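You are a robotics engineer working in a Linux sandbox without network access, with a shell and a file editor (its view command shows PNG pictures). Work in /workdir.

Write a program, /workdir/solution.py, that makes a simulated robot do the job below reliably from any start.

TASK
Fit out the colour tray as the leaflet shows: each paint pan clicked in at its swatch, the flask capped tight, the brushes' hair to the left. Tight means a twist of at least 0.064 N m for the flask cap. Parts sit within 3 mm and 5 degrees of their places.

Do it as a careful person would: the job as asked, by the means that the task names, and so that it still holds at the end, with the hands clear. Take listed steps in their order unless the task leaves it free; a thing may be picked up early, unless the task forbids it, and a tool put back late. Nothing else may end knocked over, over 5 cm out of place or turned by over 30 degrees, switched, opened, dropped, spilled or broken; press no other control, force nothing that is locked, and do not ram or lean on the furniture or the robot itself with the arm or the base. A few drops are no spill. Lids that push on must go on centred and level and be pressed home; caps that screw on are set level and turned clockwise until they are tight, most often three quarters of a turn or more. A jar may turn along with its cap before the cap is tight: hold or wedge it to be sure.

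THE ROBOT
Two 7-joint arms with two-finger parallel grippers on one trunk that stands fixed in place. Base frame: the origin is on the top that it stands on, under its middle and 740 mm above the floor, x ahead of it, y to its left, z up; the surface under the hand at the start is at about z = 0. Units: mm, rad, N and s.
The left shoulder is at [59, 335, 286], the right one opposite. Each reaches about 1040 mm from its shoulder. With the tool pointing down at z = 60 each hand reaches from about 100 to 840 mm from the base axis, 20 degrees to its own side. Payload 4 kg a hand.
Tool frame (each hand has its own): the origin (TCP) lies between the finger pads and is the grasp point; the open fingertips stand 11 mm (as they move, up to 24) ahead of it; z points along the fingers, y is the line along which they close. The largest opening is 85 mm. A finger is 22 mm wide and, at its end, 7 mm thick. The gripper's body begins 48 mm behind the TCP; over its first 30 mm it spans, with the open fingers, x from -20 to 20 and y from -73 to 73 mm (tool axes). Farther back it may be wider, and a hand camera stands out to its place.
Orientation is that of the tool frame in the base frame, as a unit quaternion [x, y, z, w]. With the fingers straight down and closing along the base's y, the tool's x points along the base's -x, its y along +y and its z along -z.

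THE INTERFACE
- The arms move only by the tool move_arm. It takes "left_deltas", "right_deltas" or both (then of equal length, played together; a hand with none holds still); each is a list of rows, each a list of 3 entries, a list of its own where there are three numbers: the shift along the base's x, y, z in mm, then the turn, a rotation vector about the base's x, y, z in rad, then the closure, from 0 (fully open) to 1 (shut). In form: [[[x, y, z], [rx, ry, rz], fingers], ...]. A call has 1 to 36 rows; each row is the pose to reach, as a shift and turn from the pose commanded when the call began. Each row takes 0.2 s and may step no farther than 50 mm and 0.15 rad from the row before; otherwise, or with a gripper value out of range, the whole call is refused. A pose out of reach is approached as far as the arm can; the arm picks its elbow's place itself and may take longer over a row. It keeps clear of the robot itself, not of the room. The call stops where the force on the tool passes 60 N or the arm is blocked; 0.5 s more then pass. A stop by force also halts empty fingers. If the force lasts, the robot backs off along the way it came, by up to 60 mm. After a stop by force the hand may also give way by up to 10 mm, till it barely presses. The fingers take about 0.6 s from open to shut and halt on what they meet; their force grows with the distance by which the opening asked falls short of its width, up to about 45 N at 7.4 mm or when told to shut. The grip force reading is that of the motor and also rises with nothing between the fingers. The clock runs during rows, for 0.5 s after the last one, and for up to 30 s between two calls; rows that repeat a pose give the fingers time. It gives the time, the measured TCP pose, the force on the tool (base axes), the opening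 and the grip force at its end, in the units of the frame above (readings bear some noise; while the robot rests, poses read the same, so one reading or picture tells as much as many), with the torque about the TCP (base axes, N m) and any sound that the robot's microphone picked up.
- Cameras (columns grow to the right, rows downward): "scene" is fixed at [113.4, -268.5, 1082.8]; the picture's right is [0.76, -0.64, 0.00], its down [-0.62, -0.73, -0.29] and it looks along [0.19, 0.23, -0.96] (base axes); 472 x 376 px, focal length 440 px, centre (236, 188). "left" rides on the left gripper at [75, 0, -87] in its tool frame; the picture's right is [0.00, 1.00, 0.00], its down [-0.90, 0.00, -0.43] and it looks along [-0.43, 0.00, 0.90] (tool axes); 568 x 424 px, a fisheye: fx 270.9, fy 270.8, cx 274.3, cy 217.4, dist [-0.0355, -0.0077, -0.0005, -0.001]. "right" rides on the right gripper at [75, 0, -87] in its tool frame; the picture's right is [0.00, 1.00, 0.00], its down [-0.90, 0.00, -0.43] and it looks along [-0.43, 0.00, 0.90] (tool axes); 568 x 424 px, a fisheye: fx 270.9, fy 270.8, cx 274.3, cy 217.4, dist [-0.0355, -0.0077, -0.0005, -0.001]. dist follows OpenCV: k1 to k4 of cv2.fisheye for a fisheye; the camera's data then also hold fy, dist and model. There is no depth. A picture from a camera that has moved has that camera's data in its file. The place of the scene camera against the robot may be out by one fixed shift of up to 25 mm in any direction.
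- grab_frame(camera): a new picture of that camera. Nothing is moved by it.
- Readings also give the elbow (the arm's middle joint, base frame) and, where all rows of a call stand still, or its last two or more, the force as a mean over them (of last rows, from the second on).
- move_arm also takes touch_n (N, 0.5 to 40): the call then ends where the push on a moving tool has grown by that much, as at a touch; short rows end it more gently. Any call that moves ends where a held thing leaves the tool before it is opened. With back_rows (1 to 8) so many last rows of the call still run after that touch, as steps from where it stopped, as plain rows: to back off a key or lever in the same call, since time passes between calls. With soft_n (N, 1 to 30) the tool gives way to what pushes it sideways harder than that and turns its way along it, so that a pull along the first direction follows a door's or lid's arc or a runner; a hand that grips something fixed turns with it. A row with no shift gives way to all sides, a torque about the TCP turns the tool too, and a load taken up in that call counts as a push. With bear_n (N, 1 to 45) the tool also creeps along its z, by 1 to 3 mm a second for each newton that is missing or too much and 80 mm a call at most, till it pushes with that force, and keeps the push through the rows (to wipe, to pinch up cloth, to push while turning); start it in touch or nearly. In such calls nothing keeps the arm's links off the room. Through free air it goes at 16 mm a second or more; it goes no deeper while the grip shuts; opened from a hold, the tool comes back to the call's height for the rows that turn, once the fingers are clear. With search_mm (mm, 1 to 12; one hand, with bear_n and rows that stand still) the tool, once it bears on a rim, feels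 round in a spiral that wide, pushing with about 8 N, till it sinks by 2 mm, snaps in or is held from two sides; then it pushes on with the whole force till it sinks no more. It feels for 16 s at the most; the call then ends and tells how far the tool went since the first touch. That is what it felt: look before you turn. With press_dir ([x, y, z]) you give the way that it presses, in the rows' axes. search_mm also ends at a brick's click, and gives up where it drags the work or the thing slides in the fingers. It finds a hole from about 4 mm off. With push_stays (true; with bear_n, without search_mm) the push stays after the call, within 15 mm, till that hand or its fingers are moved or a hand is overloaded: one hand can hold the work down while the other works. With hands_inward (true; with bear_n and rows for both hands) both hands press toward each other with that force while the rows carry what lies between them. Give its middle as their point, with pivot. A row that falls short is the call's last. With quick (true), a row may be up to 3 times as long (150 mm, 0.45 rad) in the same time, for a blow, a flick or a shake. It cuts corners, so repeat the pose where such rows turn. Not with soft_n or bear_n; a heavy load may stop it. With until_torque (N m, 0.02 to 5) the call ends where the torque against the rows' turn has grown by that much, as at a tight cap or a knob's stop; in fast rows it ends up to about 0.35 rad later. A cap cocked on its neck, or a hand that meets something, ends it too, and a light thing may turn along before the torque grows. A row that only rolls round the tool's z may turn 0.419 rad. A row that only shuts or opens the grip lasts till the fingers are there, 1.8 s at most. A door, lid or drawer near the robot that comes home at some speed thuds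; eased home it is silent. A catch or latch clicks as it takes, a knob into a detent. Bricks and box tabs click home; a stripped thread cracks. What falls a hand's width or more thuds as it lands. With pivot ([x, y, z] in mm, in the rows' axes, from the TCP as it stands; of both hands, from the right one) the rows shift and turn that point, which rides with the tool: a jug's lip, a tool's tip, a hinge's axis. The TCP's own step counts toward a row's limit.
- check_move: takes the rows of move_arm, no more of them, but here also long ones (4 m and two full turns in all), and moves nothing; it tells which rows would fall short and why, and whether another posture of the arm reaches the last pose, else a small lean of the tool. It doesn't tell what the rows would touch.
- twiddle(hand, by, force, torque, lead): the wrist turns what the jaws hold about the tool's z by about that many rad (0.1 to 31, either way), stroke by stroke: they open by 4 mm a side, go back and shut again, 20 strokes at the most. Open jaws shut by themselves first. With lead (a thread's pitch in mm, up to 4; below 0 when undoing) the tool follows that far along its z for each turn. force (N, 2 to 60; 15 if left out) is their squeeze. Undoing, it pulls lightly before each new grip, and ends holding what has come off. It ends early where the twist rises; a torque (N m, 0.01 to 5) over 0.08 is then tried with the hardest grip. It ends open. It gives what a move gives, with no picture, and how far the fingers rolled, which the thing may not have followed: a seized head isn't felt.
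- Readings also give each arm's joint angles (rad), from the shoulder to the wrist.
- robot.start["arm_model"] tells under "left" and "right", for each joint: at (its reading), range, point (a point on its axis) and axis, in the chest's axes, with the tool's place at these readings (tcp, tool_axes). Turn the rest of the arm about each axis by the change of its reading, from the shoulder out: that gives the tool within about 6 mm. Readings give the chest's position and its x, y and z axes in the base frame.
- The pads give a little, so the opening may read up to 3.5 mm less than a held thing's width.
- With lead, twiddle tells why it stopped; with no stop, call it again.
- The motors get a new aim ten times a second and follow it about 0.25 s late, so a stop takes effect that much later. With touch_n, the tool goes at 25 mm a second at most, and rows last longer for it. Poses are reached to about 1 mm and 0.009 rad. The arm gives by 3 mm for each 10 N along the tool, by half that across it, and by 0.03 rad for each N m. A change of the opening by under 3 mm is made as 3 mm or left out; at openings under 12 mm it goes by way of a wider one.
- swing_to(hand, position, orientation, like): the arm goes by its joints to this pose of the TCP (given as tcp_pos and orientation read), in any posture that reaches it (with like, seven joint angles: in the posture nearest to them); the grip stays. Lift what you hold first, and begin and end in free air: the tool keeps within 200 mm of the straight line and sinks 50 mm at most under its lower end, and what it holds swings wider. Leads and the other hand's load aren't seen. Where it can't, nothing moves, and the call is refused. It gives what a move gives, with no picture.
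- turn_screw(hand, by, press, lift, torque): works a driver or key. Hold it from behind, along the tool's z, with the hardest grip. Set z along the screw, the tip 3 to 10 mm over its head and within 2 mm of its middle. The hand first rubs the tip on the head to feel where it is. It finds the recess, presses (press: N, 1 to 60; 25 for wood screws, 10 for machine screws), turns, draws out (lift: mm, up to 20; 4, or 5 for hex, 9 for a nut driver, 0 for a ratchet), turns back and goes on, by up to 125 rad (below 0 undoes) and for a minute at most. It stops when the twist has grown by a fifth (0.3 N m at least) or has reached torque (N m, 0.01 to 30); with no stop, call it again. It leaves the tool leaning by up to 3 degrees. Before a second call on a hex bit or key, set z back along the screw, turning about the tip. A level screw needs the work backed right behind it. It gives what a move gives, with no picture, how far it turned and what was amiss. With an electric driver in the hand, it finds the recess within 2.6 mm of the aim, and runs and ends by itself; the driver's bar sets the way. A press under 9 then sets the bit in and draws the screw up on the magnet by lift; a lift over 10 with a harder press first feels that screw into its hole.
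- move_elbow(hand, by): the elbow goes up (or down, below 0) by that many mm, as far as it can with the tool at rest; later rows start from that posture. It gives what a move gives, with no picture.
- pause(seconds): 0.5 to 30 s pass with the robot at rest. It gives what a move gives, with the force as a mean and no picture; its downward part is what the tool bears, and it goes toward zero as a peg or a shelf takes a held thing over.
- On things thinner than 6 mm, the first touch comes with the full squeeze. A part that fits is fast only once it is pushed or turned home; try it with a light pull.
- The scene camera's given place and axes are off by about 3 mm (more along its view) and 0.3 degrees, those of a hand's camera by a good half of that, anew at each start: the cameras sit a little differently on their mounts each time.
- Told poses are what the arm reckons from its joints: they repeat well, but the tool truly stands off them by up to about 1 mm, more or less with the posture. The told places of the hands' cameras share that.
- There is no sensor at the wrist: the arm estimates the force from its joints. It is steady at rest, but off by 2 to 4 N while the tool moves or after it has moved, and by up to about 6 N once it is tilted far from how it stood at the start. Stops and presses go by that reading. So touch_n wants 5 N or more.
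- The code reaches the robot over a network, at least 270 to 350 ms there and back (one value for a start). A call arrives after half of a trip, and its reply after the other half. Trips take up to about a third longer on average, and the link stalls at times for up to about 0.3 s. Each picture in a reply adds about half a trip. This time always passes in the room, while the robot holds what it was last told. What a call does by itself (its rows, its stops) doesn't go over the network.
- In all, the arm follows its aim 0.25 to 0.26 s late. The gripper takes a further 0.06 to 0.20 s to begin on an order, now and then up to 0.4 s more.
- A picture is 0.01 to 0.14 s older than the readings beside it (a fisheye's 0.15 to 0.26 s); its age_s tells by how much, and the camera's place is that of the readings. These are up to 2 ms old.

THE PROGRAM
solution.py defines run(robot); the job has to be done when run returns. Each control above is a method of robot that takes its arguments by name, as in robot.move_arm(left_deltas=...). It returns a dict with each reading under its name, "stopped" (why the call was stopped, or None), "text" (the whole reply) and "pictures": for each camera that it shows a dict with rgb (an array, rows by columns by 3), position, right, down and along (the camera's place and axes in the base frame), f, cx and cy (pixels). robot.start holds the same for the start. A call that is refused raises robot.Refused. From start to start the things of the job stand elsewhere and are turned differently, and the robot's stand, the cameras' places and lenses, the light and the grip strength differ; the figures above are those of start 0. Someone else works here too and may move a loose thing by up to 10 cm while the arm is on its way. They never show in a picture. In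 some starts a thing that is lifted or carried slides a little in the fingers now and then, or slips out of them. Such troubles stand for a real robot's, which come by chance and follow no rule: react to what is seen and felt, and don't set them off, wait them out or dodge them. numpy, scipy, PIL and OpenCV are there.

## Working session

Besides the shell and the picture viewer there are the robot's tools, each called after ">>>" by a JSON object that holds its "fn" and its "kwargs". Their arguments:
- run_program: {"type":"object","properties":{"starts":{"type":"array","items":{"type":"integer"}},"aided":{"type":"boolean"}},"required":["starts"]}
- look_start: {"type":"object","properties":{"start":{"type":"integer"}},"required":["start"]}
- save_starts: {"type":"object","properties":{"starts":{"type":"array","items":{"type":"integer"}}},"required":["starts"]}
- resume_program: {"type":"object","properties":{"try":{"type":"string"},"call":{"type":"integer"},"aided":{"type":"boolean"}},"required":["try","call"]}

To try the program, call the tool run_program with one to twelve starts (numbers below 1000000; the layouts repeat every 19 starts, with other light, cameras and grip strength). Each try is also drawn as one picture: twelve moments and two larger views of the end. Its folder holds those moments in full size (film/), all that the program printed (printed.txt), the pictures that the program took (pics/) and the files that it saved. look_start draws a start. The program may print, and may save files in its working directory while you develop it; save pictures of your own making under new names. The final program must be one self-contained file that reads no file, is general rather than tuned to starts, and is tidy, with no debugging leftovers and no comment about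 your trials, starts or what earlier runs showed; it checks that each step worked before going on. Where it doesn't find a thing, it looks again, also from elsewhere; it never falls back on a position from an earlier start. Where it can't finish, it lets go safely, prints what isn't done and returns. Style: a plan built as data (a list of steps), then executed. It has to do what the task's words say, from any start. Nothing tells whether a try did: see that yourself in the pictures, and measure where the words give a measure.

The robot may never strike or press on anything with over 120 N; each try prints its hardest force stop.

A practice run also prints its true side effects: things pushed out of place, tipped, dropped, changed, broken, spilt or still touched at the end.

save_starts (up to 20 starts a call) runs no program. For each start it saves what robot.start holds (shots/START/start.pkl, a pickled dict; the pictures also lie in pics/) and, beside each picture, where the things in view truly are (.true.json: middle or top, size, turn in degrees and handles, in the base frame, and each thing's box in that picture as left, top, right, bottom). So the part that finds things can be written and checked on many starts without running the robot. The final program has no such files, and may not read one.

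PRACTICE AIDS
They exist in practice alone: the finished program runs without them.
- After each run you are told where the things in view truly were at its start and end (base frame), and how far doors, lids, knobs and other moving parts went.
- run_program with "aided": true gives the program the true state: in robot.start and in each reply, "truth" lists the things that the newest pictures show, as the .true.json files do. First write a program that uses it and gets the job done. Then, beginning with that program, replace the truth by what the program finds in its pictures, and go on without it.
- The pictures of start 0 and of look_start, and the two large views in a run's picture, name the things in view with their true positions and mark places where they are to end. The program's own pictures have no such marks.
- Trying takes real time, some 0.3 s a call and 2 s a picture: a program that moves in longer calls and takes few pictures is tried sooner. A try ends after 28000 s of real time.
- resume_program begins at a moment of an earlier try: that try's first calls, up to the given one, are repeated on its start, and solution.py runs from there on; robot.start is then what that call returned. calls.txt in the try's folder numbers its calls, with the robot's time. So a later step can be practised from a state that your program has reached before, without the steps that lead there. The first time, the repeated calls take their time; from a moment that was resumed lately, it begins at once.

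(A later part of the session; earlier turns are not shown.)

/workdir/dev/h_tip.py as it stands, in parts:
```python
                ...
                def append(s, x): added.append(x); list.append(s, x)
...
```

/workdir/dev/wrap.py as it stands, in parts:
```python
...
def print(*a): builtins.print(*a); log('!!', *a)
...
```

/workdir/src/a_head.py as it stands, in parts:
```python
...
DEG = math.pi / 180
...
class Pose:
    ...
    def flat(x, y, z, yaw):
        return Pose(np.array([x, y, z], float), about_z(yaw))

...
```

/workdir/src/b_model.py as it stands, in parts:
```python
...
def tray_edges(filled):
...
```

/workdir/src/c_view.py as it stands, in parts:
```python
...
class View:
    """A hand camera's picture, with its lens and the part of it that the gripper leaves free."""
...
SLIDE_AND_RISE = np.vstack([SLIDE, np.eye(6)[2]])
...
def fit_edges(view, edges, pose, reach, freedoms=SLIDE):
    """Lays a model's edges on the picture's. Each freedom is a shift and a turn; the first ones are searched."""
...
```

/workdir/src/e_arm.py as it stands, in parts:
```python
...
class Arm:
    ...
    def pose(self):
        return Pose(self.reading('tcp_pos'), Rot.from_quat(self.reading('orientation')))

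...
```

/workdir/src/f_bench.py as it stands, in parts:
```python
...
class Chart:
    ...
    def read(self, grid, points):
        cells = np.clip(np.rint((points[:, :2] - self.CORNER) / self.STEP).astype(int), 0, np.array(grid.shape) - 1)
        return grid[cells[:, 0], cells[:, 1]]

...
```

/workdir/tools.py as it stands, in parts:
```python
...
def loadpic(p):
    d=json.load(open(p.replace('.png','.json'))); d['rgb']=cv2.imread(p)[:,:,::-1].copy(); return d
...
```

```bash
cd /workdir && cat > dev/t40.py <<'E'
exec(open('dev/lib.py').read())
d='runs/021_start22/pics/'
tray=Pose.flat(345.5,-6,0,-87.8*DEG)
ims=[]
for n in ['014_right','035_left','040_left','048_left']:
    p=loadpic(d+n+'.png'); v=View(p,85,np.zeros(6)); print(n,{k:p[k] for k in p if k in('f','fy','cx','cy','dist')})
    f=fit_edges(v,tray_edges(()),tray,np.array([6,6,2.]),SLIDE_AND_RISE); print(f.pose.place,f.pose.yaw/DEG,f.share)
    im=cv2.resize(np.ascontiguousarray(p['rgb'][:,:,::-1]),None,fx=1.5,fy=1.5,interpolation=cv2.INTER_CUBIC); ims.append(im)
cv2.imwrite('v/a.png',np.vstack([np.hstack(ims[:2]),np.hstack(ims[2:])]))
E
python dev/t40.py
```

```text
014_right {'f': 270.9, 'cx': 274.3, 'cy': 217.4, 'fy': 270.8, 'dist': [-0.0355, -0.0077, -0.0005, -0.001]}
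[343.71  -5.05   0.28] -87.71352413450232 0.9841986455981941
035_left {'f': 270.9, 'cx': 274.3, 'cy': 217.4, 'fy': 270.8, 'dist': [-0.0355, -0.0077, -0.0005, -0.001]}
[345.87  -6.77  -1.34] -87.58445365857878 0.6234413965087282
040_left {'f': 270.9, 'cx': 274.3, 'cy': 217.4, 'fy': 270.8, 'dist': [-0.0355, -0.0077, -0.0005, -0.001]}
[347.21  -5.51  -1.98] -87.71116053077847 0.5222437137330754
048_left {'f': 270.9, 'cx': 274.3, 'cy': 217.4, 'fy': 270.8, 'dist': [-0.0355, -0.0077, -0.0005, -0.001]}
[348.49  -4.47  -1.64] -88.04290911351171 0.5833333333333334
```

View /workdir/v/a.png

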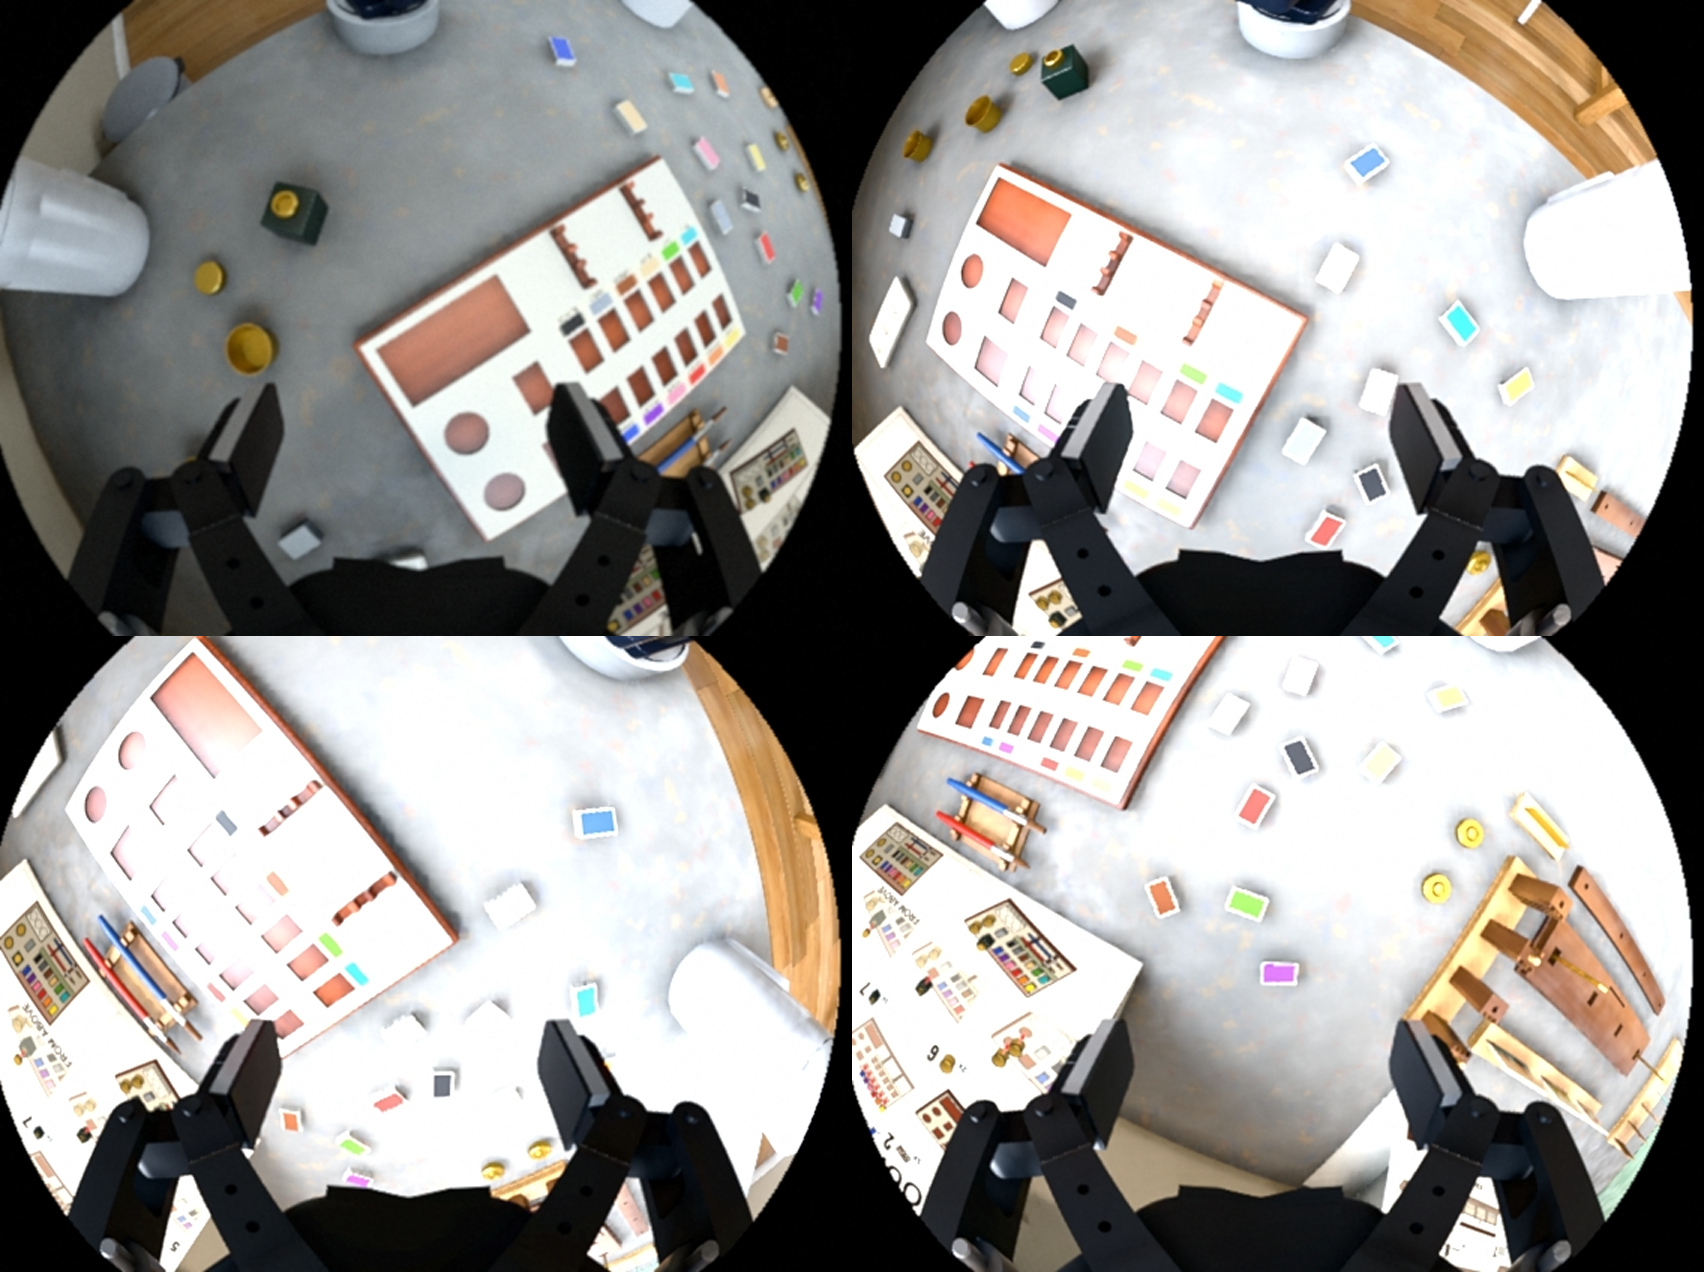

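```bash
cd /workdir && cat > dev/t41.py <<'E'
exec(open('dev/lib.py').read())
for d in sorted(glob.glob('runs/0*_start*')):
    row=[]
    for side in ('left','right'):
        ps=sorted(glob.glob(d+f'/pics/*_{side}.png'))[:9]
        if len(ps)<5: continue
        m=[];c=[]
        for p in ps:
            im=cv2.imread(p)[20:240,120:440]; m.append(int(np.median(im.mean(2)))); c.append(int(100*(im.min(2)>=250).mean()))
        row.append(f'{side[0]} {m} clip {max(c)}')
    if row: print(d[5:],' | '.join(row))
E
python dev/t41.py; python - <<'E'
import cv2,numpy as np,glob
ps=['runs/021_start22/pics/000_left.png','runs/021_start22/pics/000_right.png']+sorted(glob.glob('/workdir/runs/021_start22/pics/*_left.png'))[1:3]+sorted(glob.glob('/workdir/runs/021_start22/pics/*_left.png'))[30:90:12]
ims=[cv2.imread('/workdir/'+p if p[0]=='r' else p) for p in ps][:9]
cv2.imwrite('/workdir/v/a.png',np.vstack([np.hstack(ims[k:k+3]) for k in (0,3,6)]))
E
```

```text
003_start18 r [119, 153, 185, 180, 118, 192, 196, 143, 181] clip 0
004_start4 l [138, 149, 142, 141, 139, 170] clip 4 | r [85, 131, 114, 124, 170, 182] clip 14
005_start12 l [165, 151, 137, 159, 163, 179, 172] clip 15 | r [79, 101, 82, 148, 170, 180, 143] clip 14
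005_start2 l [147, 144, 124, 117, 117, 138, 119] clip 0 | r [112, 66, 72, 112, 139, 139, 110] clip 0
006_start12 l [165, 158, 196, 183, 172, 165] clip 17 | r [79, 98, 126, 135, 162, 148] clip 0
006_start2 l [147, 141, 149, 133, 115, 127] clip 0 | r [112, 66, 95, 97, 134, 111] clip 0
007_start0 l [153, 149, 163, 157, 156] clip 0 | r [126, 122, 151, 155, 183] clip 31
007_start1 l [159, 168, 198, 174, 170] clip 29 | r [120, 91, 117, 123, 142] clip 1
007_start3 l [132, 142, 156, 134, 148] clip 0 | r [120, 92, 113, 119, 131] clip 5
007_start4 l [138, 139, 169, 149, 145] clip 0 | r [85, 125, 136, 153, 168] clip 4
007_start5 l [155, 159, 180, 182, 159] clip 0 | r [101, 108, 130, 134, 151] clip 0
007_start6 l [144, 159, 156, 143, 142] clip 6 | r [108, 82, 103, 105, 125] clip 0
007_start7 l [128, 141, 146, 131, 148] clip 0 | r [119, 100, 115, 112, 133] clip 6
007_start8 l [177, 168, 174, 152, 157] clip 24 | r [100, 80, 109, 111, 120] clip 0
007_start9 l [141, 145, 157, 139, 143] clip 0 | r [109, 111, 124, 137, 158] clip 0
008_start10 l [132, 156, 164, 158, 159] clip 0 | r [84, 111, 126, 141, 155] clip 0
008_start11 l [198, 172, 201, 166, 166] clip 9 | r [114, 109, 125, 121, 148] clip 0
008_start13 l [136, 140, 147, 133, 144] clip 0 | r [110, 90, 118, 128, 139] clip 7
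008_start14 l [139, 144, 150, 135, 146] clip 0 | r [129, 105, 117, 132, 169] clip 29
008_start15 l [149, 145, 169, 154, 156] clip 0 | r [116, 105, 115, 123, 146] clip 0
008_start16 l [124, 126, 140, 120, 129] clip 0 | r [103, 88, 115, 112, 133] clip 0
008_start17 l [135, 132, 157, 139, 141] clip 0 | r [105, 95, 107, 110, 128] clip 0
008_start18 l [181, 186, 194, 195, 190] clip 18 | r [119, 123, 140, 150, 183] clip 21
009_start4 l [138, 139, 139, 147, 123, 166, 171, 155, 157] clip 0 | r [85, 126, 103, 75, 102, 98, 83, 120, 82] clip 1
010_start0 l [153, 162, 140, 158, 150, 139, 142, 138, 165] clip 0
011_start0 l [153, 142, 141, 163, 175, 179, 200, 173, 186] clip 0 | r [126, 140, 143, 187, 78, 154, 146, 102, 130] clip 20
013_start1 l [159, 200, 181, 158, 175, 160, 113, 158, 161] clip 29
013_start4 r [85, 130, 111, 148, 165, 104, 87, 106, 105] clip 12
015_start0 l [153, 173, 152, 154, 151, 147, 130, 148, 151] clip 0 | r [126, 121, 108, 169, 193, 134, 146, 157, 158] clip 26
015_start4 l [138, 162, 139, 164, 146, 150, 114, 147, 143] clip 0 | r [85, 123, 117, 155, 158, 117, 117, 137, 153] clip 13
016_start12 l [165, 175, 166, 189, 180, 149, 135, 164, 150] clip 28 | r [79, 112, 86, 167, 169, 89, 188, 158, 93] clip 0
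016_start5 l [155, 180, 160, 181, 180, 162, 132, 171, 150] clip 21 | r [101, 111, 90, 160, 163, 86, 120, 148, 129] clip 0
017_start24 l [154, 171, 158, 173, 167, 142, 114, 116, 158] clip 0 | r [125, 103, 83, 143, 155, 85, 191, 132, 190] clip 0
017_start31 l [123, 145, 130, 155, 173, 123, 115, 139, 155] clip 16 | r [109, 97, 93, 167, 158, 88, 172, 143, 171] clip 23
018_start4 l [138, 165, 159, 147, 165, 150, 124, 144, 112] clip 0 | r [85, 115, 110, 171, 134, 195, 72, 51, 48] clip 13
018_start7 l [128, 166, 137, 149, 146, 140, 94, 114, 118] clip 0 | r [119, 111, 99, 145, 177, 102, 96, 111] clip 36
019_start23 l [116, 147, 127, 145, 141, 131, 106, 150, 139] clip 3 | r [128, 95, 92, 137, 137, 101] clip 13
019_start26 l [143, 165, 157, 165, 157, 154, 107, 159, 157] clip 15 | r [115, 100, 94, 147, 164, 96, 124, 106, 100] clip 0
020_start4 l [138, 165, 159, 147, 155, 138, 117, 128, 128] clip 0 | r [85, 115, 112, 170, 107, 121, 116, 147, 133] clip 13
020_start9 l [141, 146, 138, 141, 143, 145, 102, 121, 139] clip 0 | r [109, 106, 106, 152, 172, 114, 85, 171, 156] clip 13
021_start22 l [238, 255, 253, 247, 253, 233, 252, 247, 245] clip 85 | r [127, 91, 80, 136, 159, 92, 94, 126, 119] clip 18
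021_start29 l [149, 178, 173, 163, 169, 177, 167, 163, 159] clip 25 | r [84, 122, 136, 163, 202, 130, 191, 213, 173] clip 26
```

View /workdir/v/a.png

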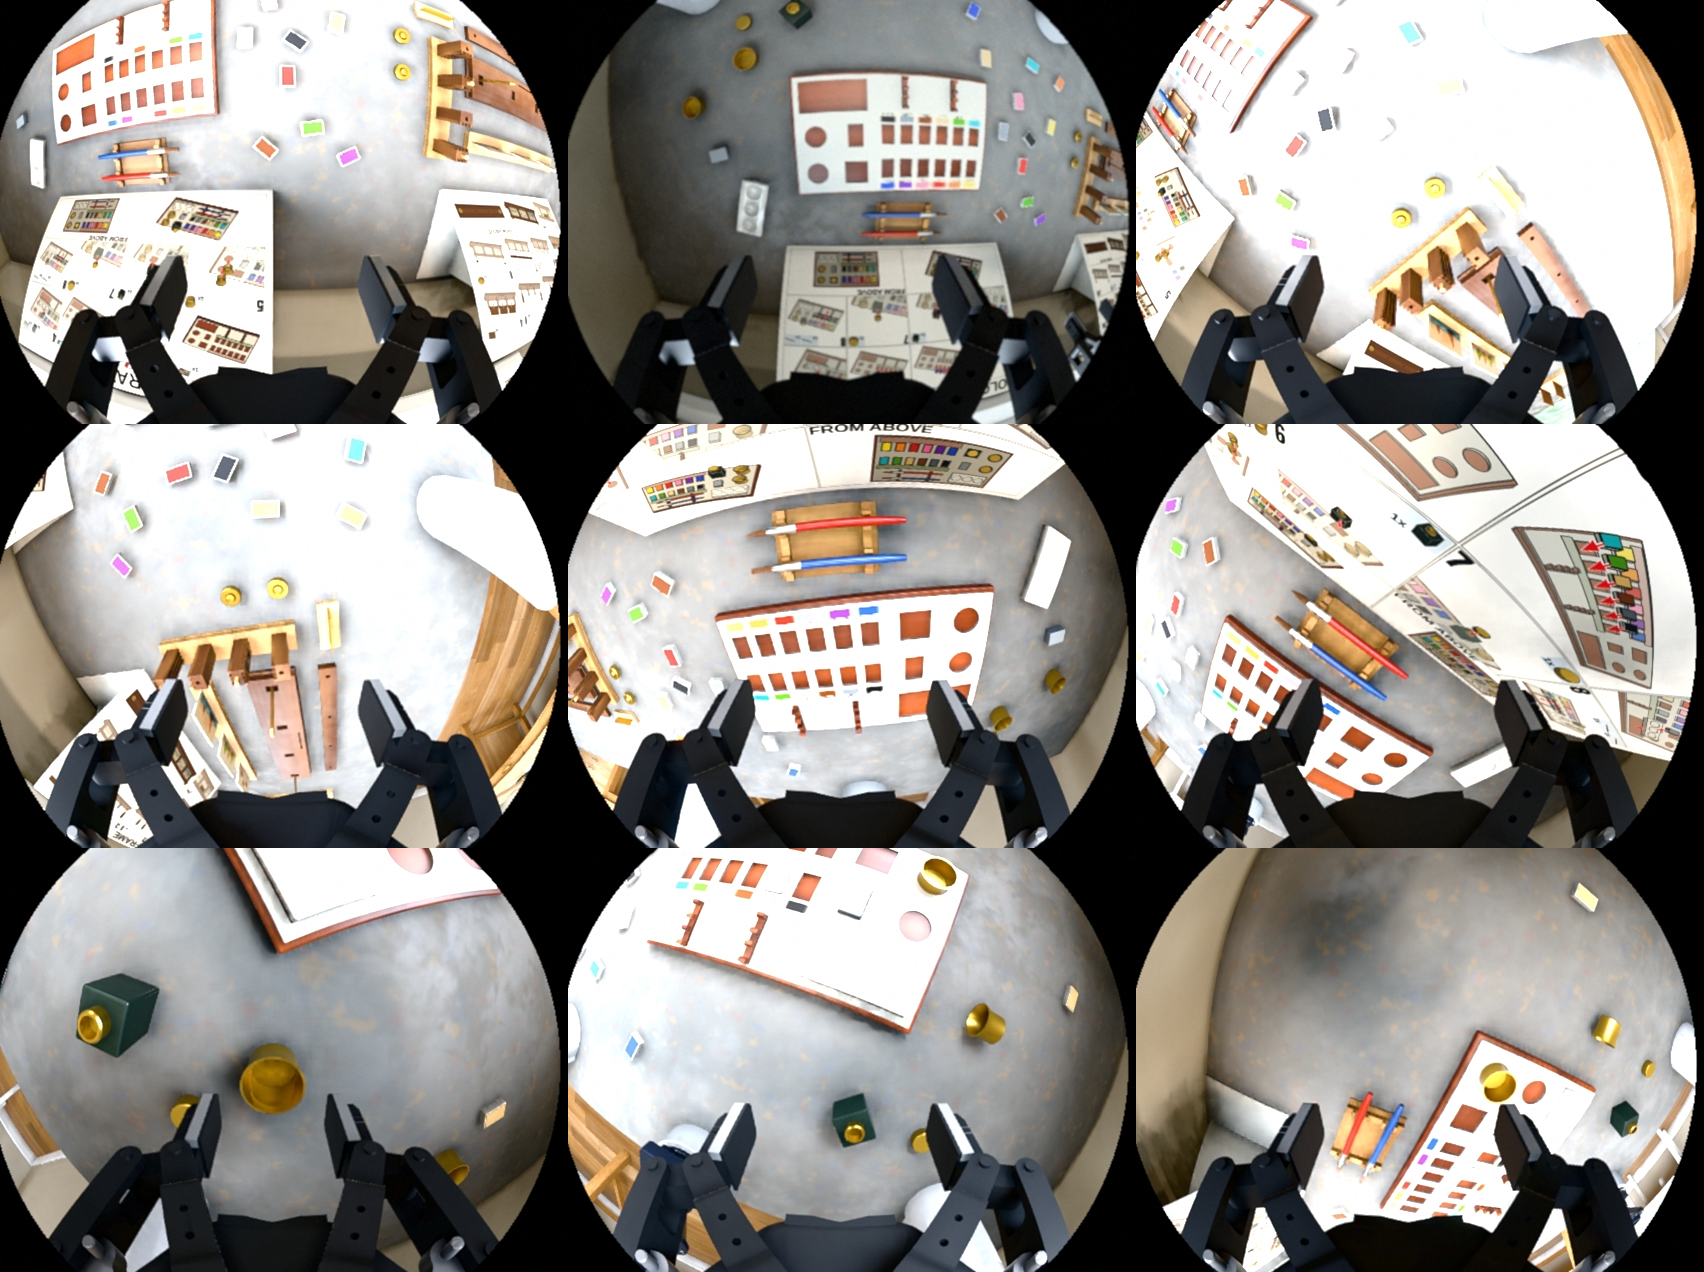

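>>> {"fn": "save_starts", "kwargs": {"starts": [1000,1001,1002,1003,1004,1005,1006,1007,1008,1009,1010,1011,1012,1013,1014,1015,1016,1017,1018,1019]}}

```text
shots/1000: start.pkl, pics/000_scene.true.json, pics/000_right.true.json, pics/000_left.true.json
shots/1001: start.pkl, pics/000_scene.true.json, pics/000_right.true.json, pics/000_left.true.json
shots/1002: start.pkl, pics/000_scene.true.json, pics/000_right.true.json, pics/000_left.true.json
shots/1003: start.pkl, pics/000_scene.true.json, pics/000_right.true.json, pics/000_left.true.json
shots/1004: start.pkl, pics/000_scene.true.json, pics/000_right.true.json, pics/000_left.true.json
shots/1005: start.pkl, pics/000_scene.true.json, pics/000_right.true.json, pics/000_left.true.json
shots/1006: start.pkl, pics/000_scene.true.json, pics/000_right.true.json, pics/000_left.true.json
shots/1007: start.pkl, pics/000_scene.true.json, pics/000_right.true.json, pics/000_left.true.json
shots/1008: start.pkl, pics/000_scene.true.json, pics/000_right.true.json, pics/000_left.true.json
shots/1009: start.pkl, pics/000_scene.true.json, pics/000_right.true.json, pics/000_left.true.json
shots/1010: start.pkl, pics/000_scene.true.json, pics/000_right.true.json, pics/000_left.true.json
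shots/1011: start.pkl, pics/000_scene.true.json, pics/000_right.true.json, pics/000_left.true.json
shots/1012: start.pkl, pics/000_scene.true.json, pics/000_right.true.json, pics/000_left.true.json
shots/1013: start.pkl, pics/000_scene.true.json, pics/000_right.true.json, pics/000_left.true.json
shots/1014: start.pkl, pics/000_scene.true.json, pics/000_right.true.json, pics/000_left.true.json
shots/1015: start.pkl, pics/000_scene.true.json, pics/000_right.true.json, pics/000_left.true.json
shots/1016: start.pkl, pics/000_scene.true.json, pics/000_right.true.json, pics/000_left.true.json
shots/1017: start.pkl, pics/000_scene.true.json, pics/000_right.true.json, pics/000_left.true.json
shots/1018: start.pkl, pics/000_scene.true.json, pics/000_right.true.json, pics/000_left.true.json
shots/1019: start.pkl, pics/000_scene.true.json, pics/000_right.true.json, pics/000_left.true.json
```

```bash
cd /workdir; cat src/e_arm.py src/f_bench.py
```

```text
# ---------------------------------------------------------------- the arms

DOWN = Rot.from_quat([0, 1, 0, 0])
UPPER_ARM, FOREARM, HAND = 420.8, 314.3, 309.5    # the last from the wrist to the TCP
LEAST_SPAN, MOST_SPAN = 238.0, 690.0              # from the shoulder to the wrist
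OPEN = 85.0
CAMERA = (75, 0, -87)                             # in the tool's axes


class Mishap(Exception):
    """Something didn't go as it should; the message tells what."""


def tool_turn(yaw, lean):
    """Fingers down, closing across the yaw and leaning about that line (below 0: toward the camera)."""
    return about_z(yaw) * DOWN * Rot.from_rotvec([0, lean, 0])


def yaw_and_lean(turn):
    yaw = heading(turn.apply([0, 1.0, 0])) - math.pi / 2
    return yaw, math.asin(-turn.apply(UP) @ unit(yaw))


def fingertips(opening):
    """How far the fingertips stand ahead of the TCP."""
    return math.sqrt(57 ** 2 - (opening / 2 - 6) ** 2) - 33.1


def hand_balls(pose, opening):
    """The fingers, knuckles, camera and wrist as rows of middle and radius."""
    tip, inner = fingertips(opening), opening / 2
    finger = [(x, inner + 3.5, tip - 3.5, 3.5) for x in (-7.5, 0, 7.5)]
    finger += [(x, inner + 6, tip - 18, 6) for x in (-5, 5)]
    finger += [(0, inner + 13, tip - 40, 13), (0, inner / 2 + 32, -58, 20)]
    body = [(75, 0, -100, 28), (45, 0, -120, 28), (0, 0, -100, 42)] + [(0, 0, z, 48) for z in (-160, -230, -HAND)]
    balls = np.array([(x, side * y, z, r) for x, y, z, r in finger for side in (-1, 1)] + body, float)
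    return np.column_stack([pose.at(balls[:, :3]), balls[:, 3]])


def steps_along(path, stride=48):
    """Poses along a path (a function of 0 to 1), no farther apart than a row may step."""
    count = 1
    while True:
        poses = [path(k / count) for k in range(count + 1)]
        excess = max(max(np.linalg.norm(a.place - b.place) / stride, (a.turn * b.turn.inv()).magnitude() / 0.145)
                     for a, b in zip(poses, poses[1:]))
        if excess <= 1:
            return poses[1:]
        count = math.ceil(count * excess)


def line(start, goal):
    spin = (goal.turn * start.turn.inv()).as_rotvec()
    return steps_along(lambda t: start.moved(t * (goal.place - start.place), t * spin))


class Arm:
    def __init__(self, robot, side):
        self.robot, self.side = robot, side
        self.outward = 1 if side == 'left' else -1
        self.shoulder = np.array([60.0, 330.0 * self.outward, 286.0])
        self.reply = robot.start
        self.opening = OPEN          # as last asked for
        self.mount = np.zeros(6)     # how the camera sits against its told place
        self.clicked = False         # whether the last thing heard was a part snapping in

    def reading(self, name):
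        return np.array(self.reply[f'{self.side}_{name}'], float)

    @property
    def pose(self):
        return Pose(self.reading('tcp_pos'), Rot.from_quat(self.reading('orientation')))

    @property
    def width(self):
        return float(self.reading('gripper_width'))

    def look(self):
        return View(self.robot.grab_frame(camera=self.side)['pictures'][self.side], self.width, self.mount)

    def station(self, bearing, radius, height, roll, lean):
        """A pose given in degrees and mm about the shoulder, mirrored for the two arms."""
        bearing = -self.outward * bearing * DEG
        return Pose(self.shoulder * [1, 1, 0] + radius * unit(bearing) + height * UP,
                    tool_turn(bearing + self.outward * roll * DEG, lean * DEG))

    def wrist(self, pose):
        return pose.at([0, 0, -HAND]) - self.shoulder

    def polar(self, pose, roll_near=math.pi):
        """The wrist's radius and bearing from the shoulder, and the tool's height, roll from that bearing and lean."""
        wrist, (yaw, lean) = self.wrist(pose), yaw_and_lean(pose.turn)
        roll = roll_near + wrap(yaw - heading(wrist) - roll_near)
        return np.array([math.hypot(*wrist[:2]), heading(wrist), pose.place[2], roll, lean])

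    def from_polar(self, polar):
        radius, bearing, height, roll, lean = polar
        rise, turn = height + HAND * math.cos(lean) - self.shoulder[2], tool_turn(bearing + roll, lean)
        radius = max(radius, math.sqrt(max(0.0, LEAST_SPAN ** 2 - rise ** 2)))
        return Pose(self.shoulder + radius * unit(bearing) + rise * UP + turn.apply(HAND * UP), turn)

    def reaches(self, pose):
        """The last joint can't roll the camera through the side that faces the shoulder."""
        _, bearing, _, roll, _ = self.polar(pose)
        span = np.linalg.norm(self.wrist(pose))
        return LEAST_SPAN < span < MOST_SPAN and abs(roll - math.pi) < 163 * DEG and abs(bearing) < 160 * DEG

    def forearm_balls(self, pose):
        """The forearm with the elbow up, thicker toward the elbow, whose place is less sure."""
        wrist = self.wrist(pose)
        span = min(np.linalg.norm(wrist), UPPER_ARM + FOREARM - 1)
        rise = math.asin(wrist[2] / span) + math.acos((UPPER_ARM ** 2 + span ** 2 - FOREARM ** 2) / (2 * UPPER_ARM * span))
        elbow = UPPER_ARM * (math.cos(rise) * unit(heading(wrist)) + math.sin(rise) * UP)
        return np.array([(*(self.shoulder + wrist + t * (elbow - wrist)), 48 + 25 * t) for t in (0.25, 0.5, 0.75, 1)])

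    def ends(self, goal, height):
        """The polar places at that height over the tool and over the goal."""
        rolled = math.pi - self.outward * self.reading('joint angles')[6]
        return self.polar(raised(self.pose, height), rolled), self.polar(raised(goal, height))

    def detours(self, a, b):
        """Rows of polar places by which to go round something on the way from a to b."""
        bearings = (a[1], b[1], (a[1] + b[1]) / 2, -self.outward * 55 * DEG)
        rows = []
        for level, attitude in itertools.product((max(a[2], b[2]), max(a[2], b[2]) + 110), (a[3:], b[3:])):
            rows += [([radius, bearing, level, *attitude],) for radius in (a[0], b[0], 240) for bearing in bearings]
            rows += [([240, a[1], level, *attitude], [240, b[1], level, *end[3:]]) for end in (a, b)]
        return [tuple(map(np.array, row)) for row in rows if self.reaches(self.from_polar(row[0]))]

    def route(self, goal, height, vias=()):
        """Straight up to the height, round the shoulder by way of those polar places, and straight down."""
        start, (a, b) = self.pose, self.ends(goal, height)
        first, last = raised(start, height), raised(goal, height)
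        stride = 30 if self.opening < self.width - 2 else 48    # gently with a load
        poses = line(start, first) + [first] if first.place[2] > start.place[2] + 5 else []
        for p, q in itertools.pairwise([a, *vias, b]):
            poses += steps_along(lambda t: self.from_polar(p + t * (q - p)) if t else [start, *poses][-1], stride)
        poses += [last] + line(last, goal) if last.place[2] > goal.place[2] + 5 else []
        return poses + [goal]

    def rows(self, poses, openings):
        here = self.pose
        return [[list(pose.place - here.place), list((pose.turn * here.turn.inv()).as_rotvec()), 1 - opening / OPEN]
                for pose, opening in zip(poses, openings)]

    def can_follow(self, poses):
        poses = poses[::-1][::math.ceil(len(poses) / 36)][::-1]
        reply = self.robot.check_move(**{f'{self.side}_deltas': self.rows(poses, itertools.repeat(self.opening))})
        return 'fall short' not in reply['text']

    def move(self, poses, opening=None, **options):
        """Runs through the poses; returns why it was stopped, or None."""
        self.opening = self.opening if opening is None else opening
        for first in range(0, len(poses), 36):
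            rows = self.rows(poses[first:first + 36], itertools.repeat(self.opening))
            self.reply = self.robot.move_arm(**{f'{self.side}_deltas': rows}, **options)
            for sound in re.findall(r'\b(snap|pop)\b', self.reply['text']):
                self.clicked = sound == 'snap'
            if self.reply['stopped']:
                break
        return self.reply['stopped']

    def feel_along(self, *poses, force):
        """Goes slowly from pose to pose, and stops at a touch."""
        return self.move([row for leg in itertools.pairwise([self.pose, *poses]) for row in line(*leg)], touch_n=force)

    def rise(self, by):
        self.move(line(self.pose, self.pose.moved(by * UP)))

    def let_go(self):
        here = self.pose
        self.move([here, here.moved(35 * UP)], min(OPEN, self.width + 11))

    def grip(self, opening):
        self.move([self.pose], opening)

    def follow(self, route, opening=None):
        """Runs through the poses or raises a Mishap; in stages where it leans, since that swings the elbow aside."""
        def stage_of(pose):
            return int(abs(yaw_and_lean(pose.turn)[1] - lean) / (26 * DEG))

        lean, stopped = yaw_and_lean(self.pose.turn)[1], None
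        for stage, poses in itertools.groupby(route, stage_of):
            if stage and not stopped:
                self.mind_elbow(inward=110, outward=50)
            stopped = stopped or self.move(list(poses), opening)
        if stopped and 'left the tool' in stopped:
            raise Mishap('it slipped out of the fingers')
        miss = route[-1].inverse() * self.pose
        if stopped or np.linalg.norm(miss.place) > 6 or miss.turn.magnitude() > 0.06:
            raise Mishap(f'the {self.side} hand did not arrive')

    @property
    def twisted(self):
        """Whether the upper arm has spun half round, as it may when it passes the upright."""
        return abs(self.reading('joint angles')[2]) > 95 * DEG

    def swing_to(self, pose):
        """Goes by the joints, into the posture in which the arm waits."""
        like = [0, 0.05, 0, 1.1, 0, 2.0, float(self.reading('joint angles')[6])]
        with contextlib.suppress(self.robot.Refused):
            self.reply = self.robot.swing_to(hand=self.side, position=list(pose.place),
                                             orientation=list(pose.turn.as_quat()), like=like)

    def mind_elbow(self, inward=230, outward=90):
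        """Brings the elbow back up if it has drifted to one side."""
        aside = (self.reading('elbow') - self.shoulder) @ unit(heading(self.wrist(self.pose)) + math.pi / 2)
        if not -inward < aside * self.outward < outward:
            self.reply = self.robot.move_elbow(hand=self.side, by=150)


# ---------------------------------------------------------------- what is known of the table

@dataclass
class Block:
    """An upright box or cylinder that the hands keep clear of."""
    pose: Pose
    size: tuple
    height: float

    def gaps(self, balls):
        points = self.pose.inverse().at(balls[:, :3])
        across = np.hypot(points[:, :1], points[:, 1:2]) if len(self.size) == 1 else np.abs(points[:, :2])
        beyond = np.column_stack([across, np.abs(points[:, 2] - self.height / 2)]) - np.append(self.size, self.height) / 2
        return np.linalg.norm(np.maximum(beyond, 0), axis=1) + np.minimum(beyond.max(1), 0) - balls[:, 3]


def least_gaps(blocks, balls):
    return np.min([block.gaps(balls) for block in blocks], axis=0)


def with_radius(points, radius):
    return np.column_stack([points, np.broadcast_to(radius, len(points))])


def heights(blocks, points, radius):
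    """For each point, the top of the tallest block within the radius, as seen from above."""
    return np.max([(block.gaps(with_radius(points * [1, 1, 0] + block.pose.place[2] * UP, radius)) < 0)
                   * (block.pose.place[2] + block.height) for block in blocks], axis=0)


def tallest(blocks, poses, radius):
    return heights(blocks, np.array([pose.place for pose in poses]), radius).max()


def blocks_of(sightings):
    return [Block(one.pose, one.kind.size, one.kind.top) for one in sightings]


ROBOT = [Block(Pose.flat(0, 0, 0, 0), (104,), 110), Block(Pose.flat(0, 0, 0, 0), (28,), 1100),
         Block(Pose.flat(0, 0, 90, 0), (150, 56), 22),
         Block(Pose.flat(60, 330, 0, 0), (100,), 340), Block(Pose.flat(60, -330, 0, 0), (100,), 340)]


PARKING = (310, 520)    # radius and height at which a hand waits, straight ahead of its shoulder


def parked(outward):
    """The room that an arm takes up while it waits."""
    return [Block(Pose.flat(60 + PARKING[0], 330 * outward, PARKING[1] - 20, 0), (160,), 400),
            Block(Pose.flat(90, 330 * outward, 280, 0), (180,), 500)]


class Chart:
    """Where the table is bare, and where leaflets, walls or other large things stand."""
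    STEP, CORNER = 5.0, np.array([-400.0, -900.0])

    def __init__(self, views, blocks):
        """The blocks are the things of the job; their places count as bare."""
        cells = self.CORNER + self.STEP * np.moveaxis(np.indices((260, 360)), 0, 2)
        points, votes = np.dstack([cells, np.zeros(cells.shape[:2])]), 0
        for view in views:
            pixels, distance = view.pixels(points), np.linalg.norm(points - view.place, axis=2)
            colours = view.sample(pixels) / view.grey
            light, spread = colours.max(2), np.ptp(colours, axis=2)
            tests = np.array([(spread < np.where(light < 0.85, 0.21, 0.13) * light) & (light > 0.3) & (light < 1.3),
                              spread > 0.33 * light])
            votes = votes + (2 * tests - 1) * view.shows(pixels) * (distance < 750) / distance ** 2
        grey, coloured = votes > 0
        known = least_gaps(blocks + ROBOT, with_radius(points.reshape(-1, 3) + 12 * UP, 14)).reshape(grey.shape) < 0
        _, labels = cv2.connectedComponents(self.wide_parts(grey | known, 25).astype(np.uint8), connectivity=4)
        bare = ~self.wide_parts(labels != np.bincount(labels[known]).argmax(), 15)
        behind = cells[:, 0, 0] < 0
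        free = bare | (self.distances(self.wide_parts(~bare, 130)) < -30)
        free[behind] |= free[behind.sum()]
        solid = self.wide_parts(coloured & ~bare & (cells[..., 0] > 60), 15)
        self.to_doubt, self.to_clutter, self.to_tall = map(self.distances, (bare, ~solid, free))

    def wide_parts(self, mask, width):
        disc = cv2.getStructuringElement(cv2.MORPH_ELLIPSE, (int(width / self.STEP) | 1,) * 2)
        return cv2.morphologyEx(mask.astype(np.uint8), cv2.MORPH_OPEN, disc) > 0

    def distances(self, mask):
        """To the edge of the mask; below 0 outside it."""
        inner, outer = (cv2.distanceTransform(side.astype(np.uint8), cv2.DIST_L2, 5) for side in (mask, ~mask))
        return self.STEP * (inner - outer)

    def read(self, grid, points):
        cells = np.clip(np.rint((points[:, :2] - self.CORNER) / self.STEP).astype(int), 0, np.array(grid.shape) - 1)
        return grid[cells[:, 0], cells[:, 1]]

    def room(self, points):
        """How far the bare table reaches round each point."""
        return self.read(self.to_doubt, points)

    def gaps(self, balls):
        """To the tall things, of which those ahead lean back, and to clutter, which is taken to be a hand high."""
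        back = np.clip(0.55 * balls[:, 2:3], 0, 150) * unit(0)
        tall = np.maximum(self.read(self.to_tall, balls), self.read(self.to_tall, balls[:, :3] - back))
        clutter = np.maximum(self.read(self.to_clutter, balls), balls[:, 2] - 105)
        return tall - balls[:, 3] + np.maximum(0, balls[:, 2] - 380), clutter - balls[:, 3]


class Bench:
    def __init__(self):
        self.tray, self.chart, self.plan, self.sightings = None, None, [], []

    @property
    def filled(self):
        return [step.well for step in self.plan if step.done]

    def home(self, step):
        return self.tray * Pose.flat(*step.well, step.level, 0)

    def follow_tray(self, view):
        """Updates the tray's pose from a picture; tells whether it was seen."""
        fit = refit_tray(view, self.tray, self.filled) if self.tray else None
        if fit is None or fit.share < 0.75:
            fit = clearest((fit, find_tray(view, self.filled)))
        if fit is None or fit.share < 0.6:
            return False
        self.tray = Pose.flat(*fit.pose.place[:2], 0, fit.pose.yaw)
        return True

    def read_swatches(self, views):
        """The paints in the order of the pans' wells."""
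        palette, costs = np.array([tint_of(*colour) for colour in PAINTS.values()]), 0.05 * (1 - np.eye(12))
        for cost, swatch in zip(costs, SWATCHES):
            points = self.tray.at(patch(PLATE, (14, 4), swatch))
            colours = [np.median(view.colours(points), 0) / view.grey for view in views if view.covers(points)]
            if colours:
                cost += ((palette - tint_of(*hsv(np.median(colours, 0)))) ** 2).sum(1)
        return [list(PAINTS)[k] for k in linear_sum_assignment(costs)[1]]

    def off_limits(self, place):
        on_tray = (np.abs(self.tray.inverse().at(place)[:2]) < np.array(TRAY) / 2).all()
        return on_tray or not -100 < place[0] < 680

    def take_in(self, views):
        """Adds the loose things that these pictures show, and lets the pictures vote on all known ones."""
        kinds = {step.kind for step in self.plan if not step.done} - {BRUSH}
        found = [one for view in views for one in find_parts(view, kinds, self.off_limits)]
        found += [one for view in views for one in find_brushes(view) if not self.off_limits(one.pose.place)]
        for one in sorted(found, key=lambda one: one.distance):
            twin = next((other for other in self.sightings if one.repeats(other)), None)
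            if twin:
                twin.score = max(twin.score, one.score)
            else:
                self.sightings.append(one)
        for one, view in itertools.product(self.sightings, views):
            one.put_to_vote(view)

    def likeliest_fallen(self, step, views, place):
        """The step's part as pictures from several sides show it near a place, however it lies, or None."""
        def known(points):
            return np.maximum(heights(blocks, points, 2), 100 * (self.chart.read(self.chart.to_clutter, points) < 0))

        def merit(one):
            like_a_well = any(apart(one.pose.place, self.tray.at([*well, 0])) < 5 for well in WELLS)
            return one.score - 0.25 * like_a_well - (0 if one.kind.turned else step.off_colour(one))

        blocks = self.tray_blocks() + ROBOT + blocks_of(one for other, one in self.things().items() if other is not step)
        for view in views:
            table = view.colours(self.tray.at(outline(0, np.add(TRAY, 60), spacing=10)[:, :3]))
            view.grey = np.median(table, 0) + 1 if len(table) > 20 else view.grey
        found = find_fallen(views, place, step.kinds, known)
        return max((one for one in found if merit(one) > 0.5), key=merit, default=None)

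    def take_in_fallen(self, step, views, place):
        """Adds the step's part: as one that rests on the table in some way if it does, or else roughly."""
        rough = self.likeliest_fallen(step, views, place)
        if rough is None:
            return
        rough = rough.boxed()
        rough.votes, resting = [1.0] * 4, []
        if rough.pose.place[2] < 6 and not self.off_limits(rough.pose.place):
            resting = [sight(view, BRUSH, Pose.flat(*rough.pose.place[:2], 0, rough.pose.yaw), (12, 12, 3))
                       for view in views[:2]] if step.kind is BRUSH else [
                sight_any_way(view, kind, rough.pose.place) for kind in step.kinds for view in views[:2]]
        resting = list(filter(None, resting))
        for one, view in itertools.product(resting, views):
            one.put_to_vote(view)
        best = max((one for one in resting if one.quality > 0.68), default=rough,
                   key=lambda one: one.quality + 0.15 * (one.kind is step.kind))
        if step.colour and best.kind is not step.kind:
            best.tint = tint_of(*step.colour)
        self.sightings = [one for one in self.sightings if apart(one.pose.place, best.pose.place) > 15] + [best]

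    def draw_chart(self, views):
        self.chart = Chart(views, self.tray_blocks() + blocks_of(one for one in self.things().values() if one.support > 1))

    def forget(self, thing):
        self.sightings = [one for one in self.sightings if not one.overlaps(thing)]

    def spots(self):
        """The sightings in groups that lie at one place, so that only one of each group can be true."""
        groups = []
        for one in sorted(self.sightings, key=lambda one: -one.quality):
            group = next((group for group in groups if one.overlaps(group[0])), None)
            if group:
                group.append(one)
            elif one.quality > 0.4:
                groups.append([one])
        return groups

    def things(self):
        """For the steps still to do, the sightings that suit them best, all taken together."""
        steps, spots = [step for step in self.plan if not step.done], self.spots()
        choices = [[max(spot, key=step.likeness) for spot in spots] for step in steps]
        worth = np.full((len(steps), len(spots) + len(steps)), 0.5)
        for row, step, choice in zip(worth, steps, choices):
            row[:len(spots)] = [step.likeness(one) for one in choice]
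        return {steps[i]: choices[i][j] for i, j in zip(*linear_sum_assignment(-worth)) if j < len(spots)}

    def tray_blocks(self):
        blocks = [Block(self.tray, TRAY, PLATE)]
        blocks += [Block(self.tray * Pose.flat(x, -64, 0, 0), (8, 50), RAIL_TOP) for x in RAILS]
        return blocks + [Block(self.home(step), step.kind.size, step.kind.top) for step in self.plan if step.done]

    def blocks(self, but=None):
        loose = [spot[0] for spot in self.spots() if spot[0].quality > 0.55 and not (but and spot[0].overlaps(but))]
        return self.tray_blocks() + blocks_of(loose)

    def risk(self, arm, pose, hand):
        """How near the arm comes to the robot itself and to the room; the hand's balls are in the base frame."""
        balls = np.vstack([hand, arm.forearm_balls(pose)])
        to_robot = least_gaps(ROBOT + parked(-arm.outward), balls).min()
        to_tall, to_clutter = (gaps.min() for gaps in self.chart.gaps(balls)) if self.chart else (99, 99)
        return (0.1 * max(0, 30 - to_robot) + 2 * max(0, -to_robot)
                + 0.06 * max(0, 25 - to_tall) + 0.4 * max(0, -to_tall) + 0.2 * max(0, 10 - to_clutter))

    def awkwardness(self, arm, pose, opening, blocks):
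        """How ill a tool pose suits the arm and the room round it; infinite where it can't be taken."""
        if not arm.reaches(pose):
            return math.inf
        hand, span = hand_balls(pose, opening), np.linalg.norm(arm.wrist(pose))
        near = [block for block in blocks if apart(block.pose.place, pose.place) < 160 + max(block.size) / 2]
        to_things = least_gaps(near, hand).min() if near else 99
        cost = (self.risk(arm, pose, hand) + 0.4 * max(0, 4 - to_things) + 3 * max(0, -to_things)
                + 0.02 * max(0, span - 560) + 0.2 * max(0, 255 - span))
        return cost if cost < 35 else math.inf

    def safe_route(self, arm, goal, height, opening, then=()):
        """The poses of a way to the goal that keeps clear and that the arm can follow, or None."""
        def risk_at(polar):
            pose = arm.from_polar(polar)
            return self.risk(arm, pose, hand_balls(pose, opening))

        def cost(vias):
            legs = list(itertools.pairwise([first, *vias, last]))
            lengths = [np.abs((b - a) * [1, a[0], 1, 100, HAND]).max() for a, b in legs]
            worst = max(risk_at(a + t * (b - a)) for (a, b), length in zip(legs, lengths)
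                        for t in np.linspace(0, 1, int(length / 45) + 2))
            return worst + 0.002 * sum(lengths) * bool(vias)

        def ways():
            if cost(()) < max(risk_at(first), risk_at(last)) + 1:
                yield ()
            yield from sorted([(), *arm.detours(first, last)], key=cost)[:4]

        first, last = arm.ends(goal, height)
        routes = (arm.route(goal, height, vias) for vias in ways())
        return next((route for route in routes if arm.can_follow([*route, *then])), None)
```

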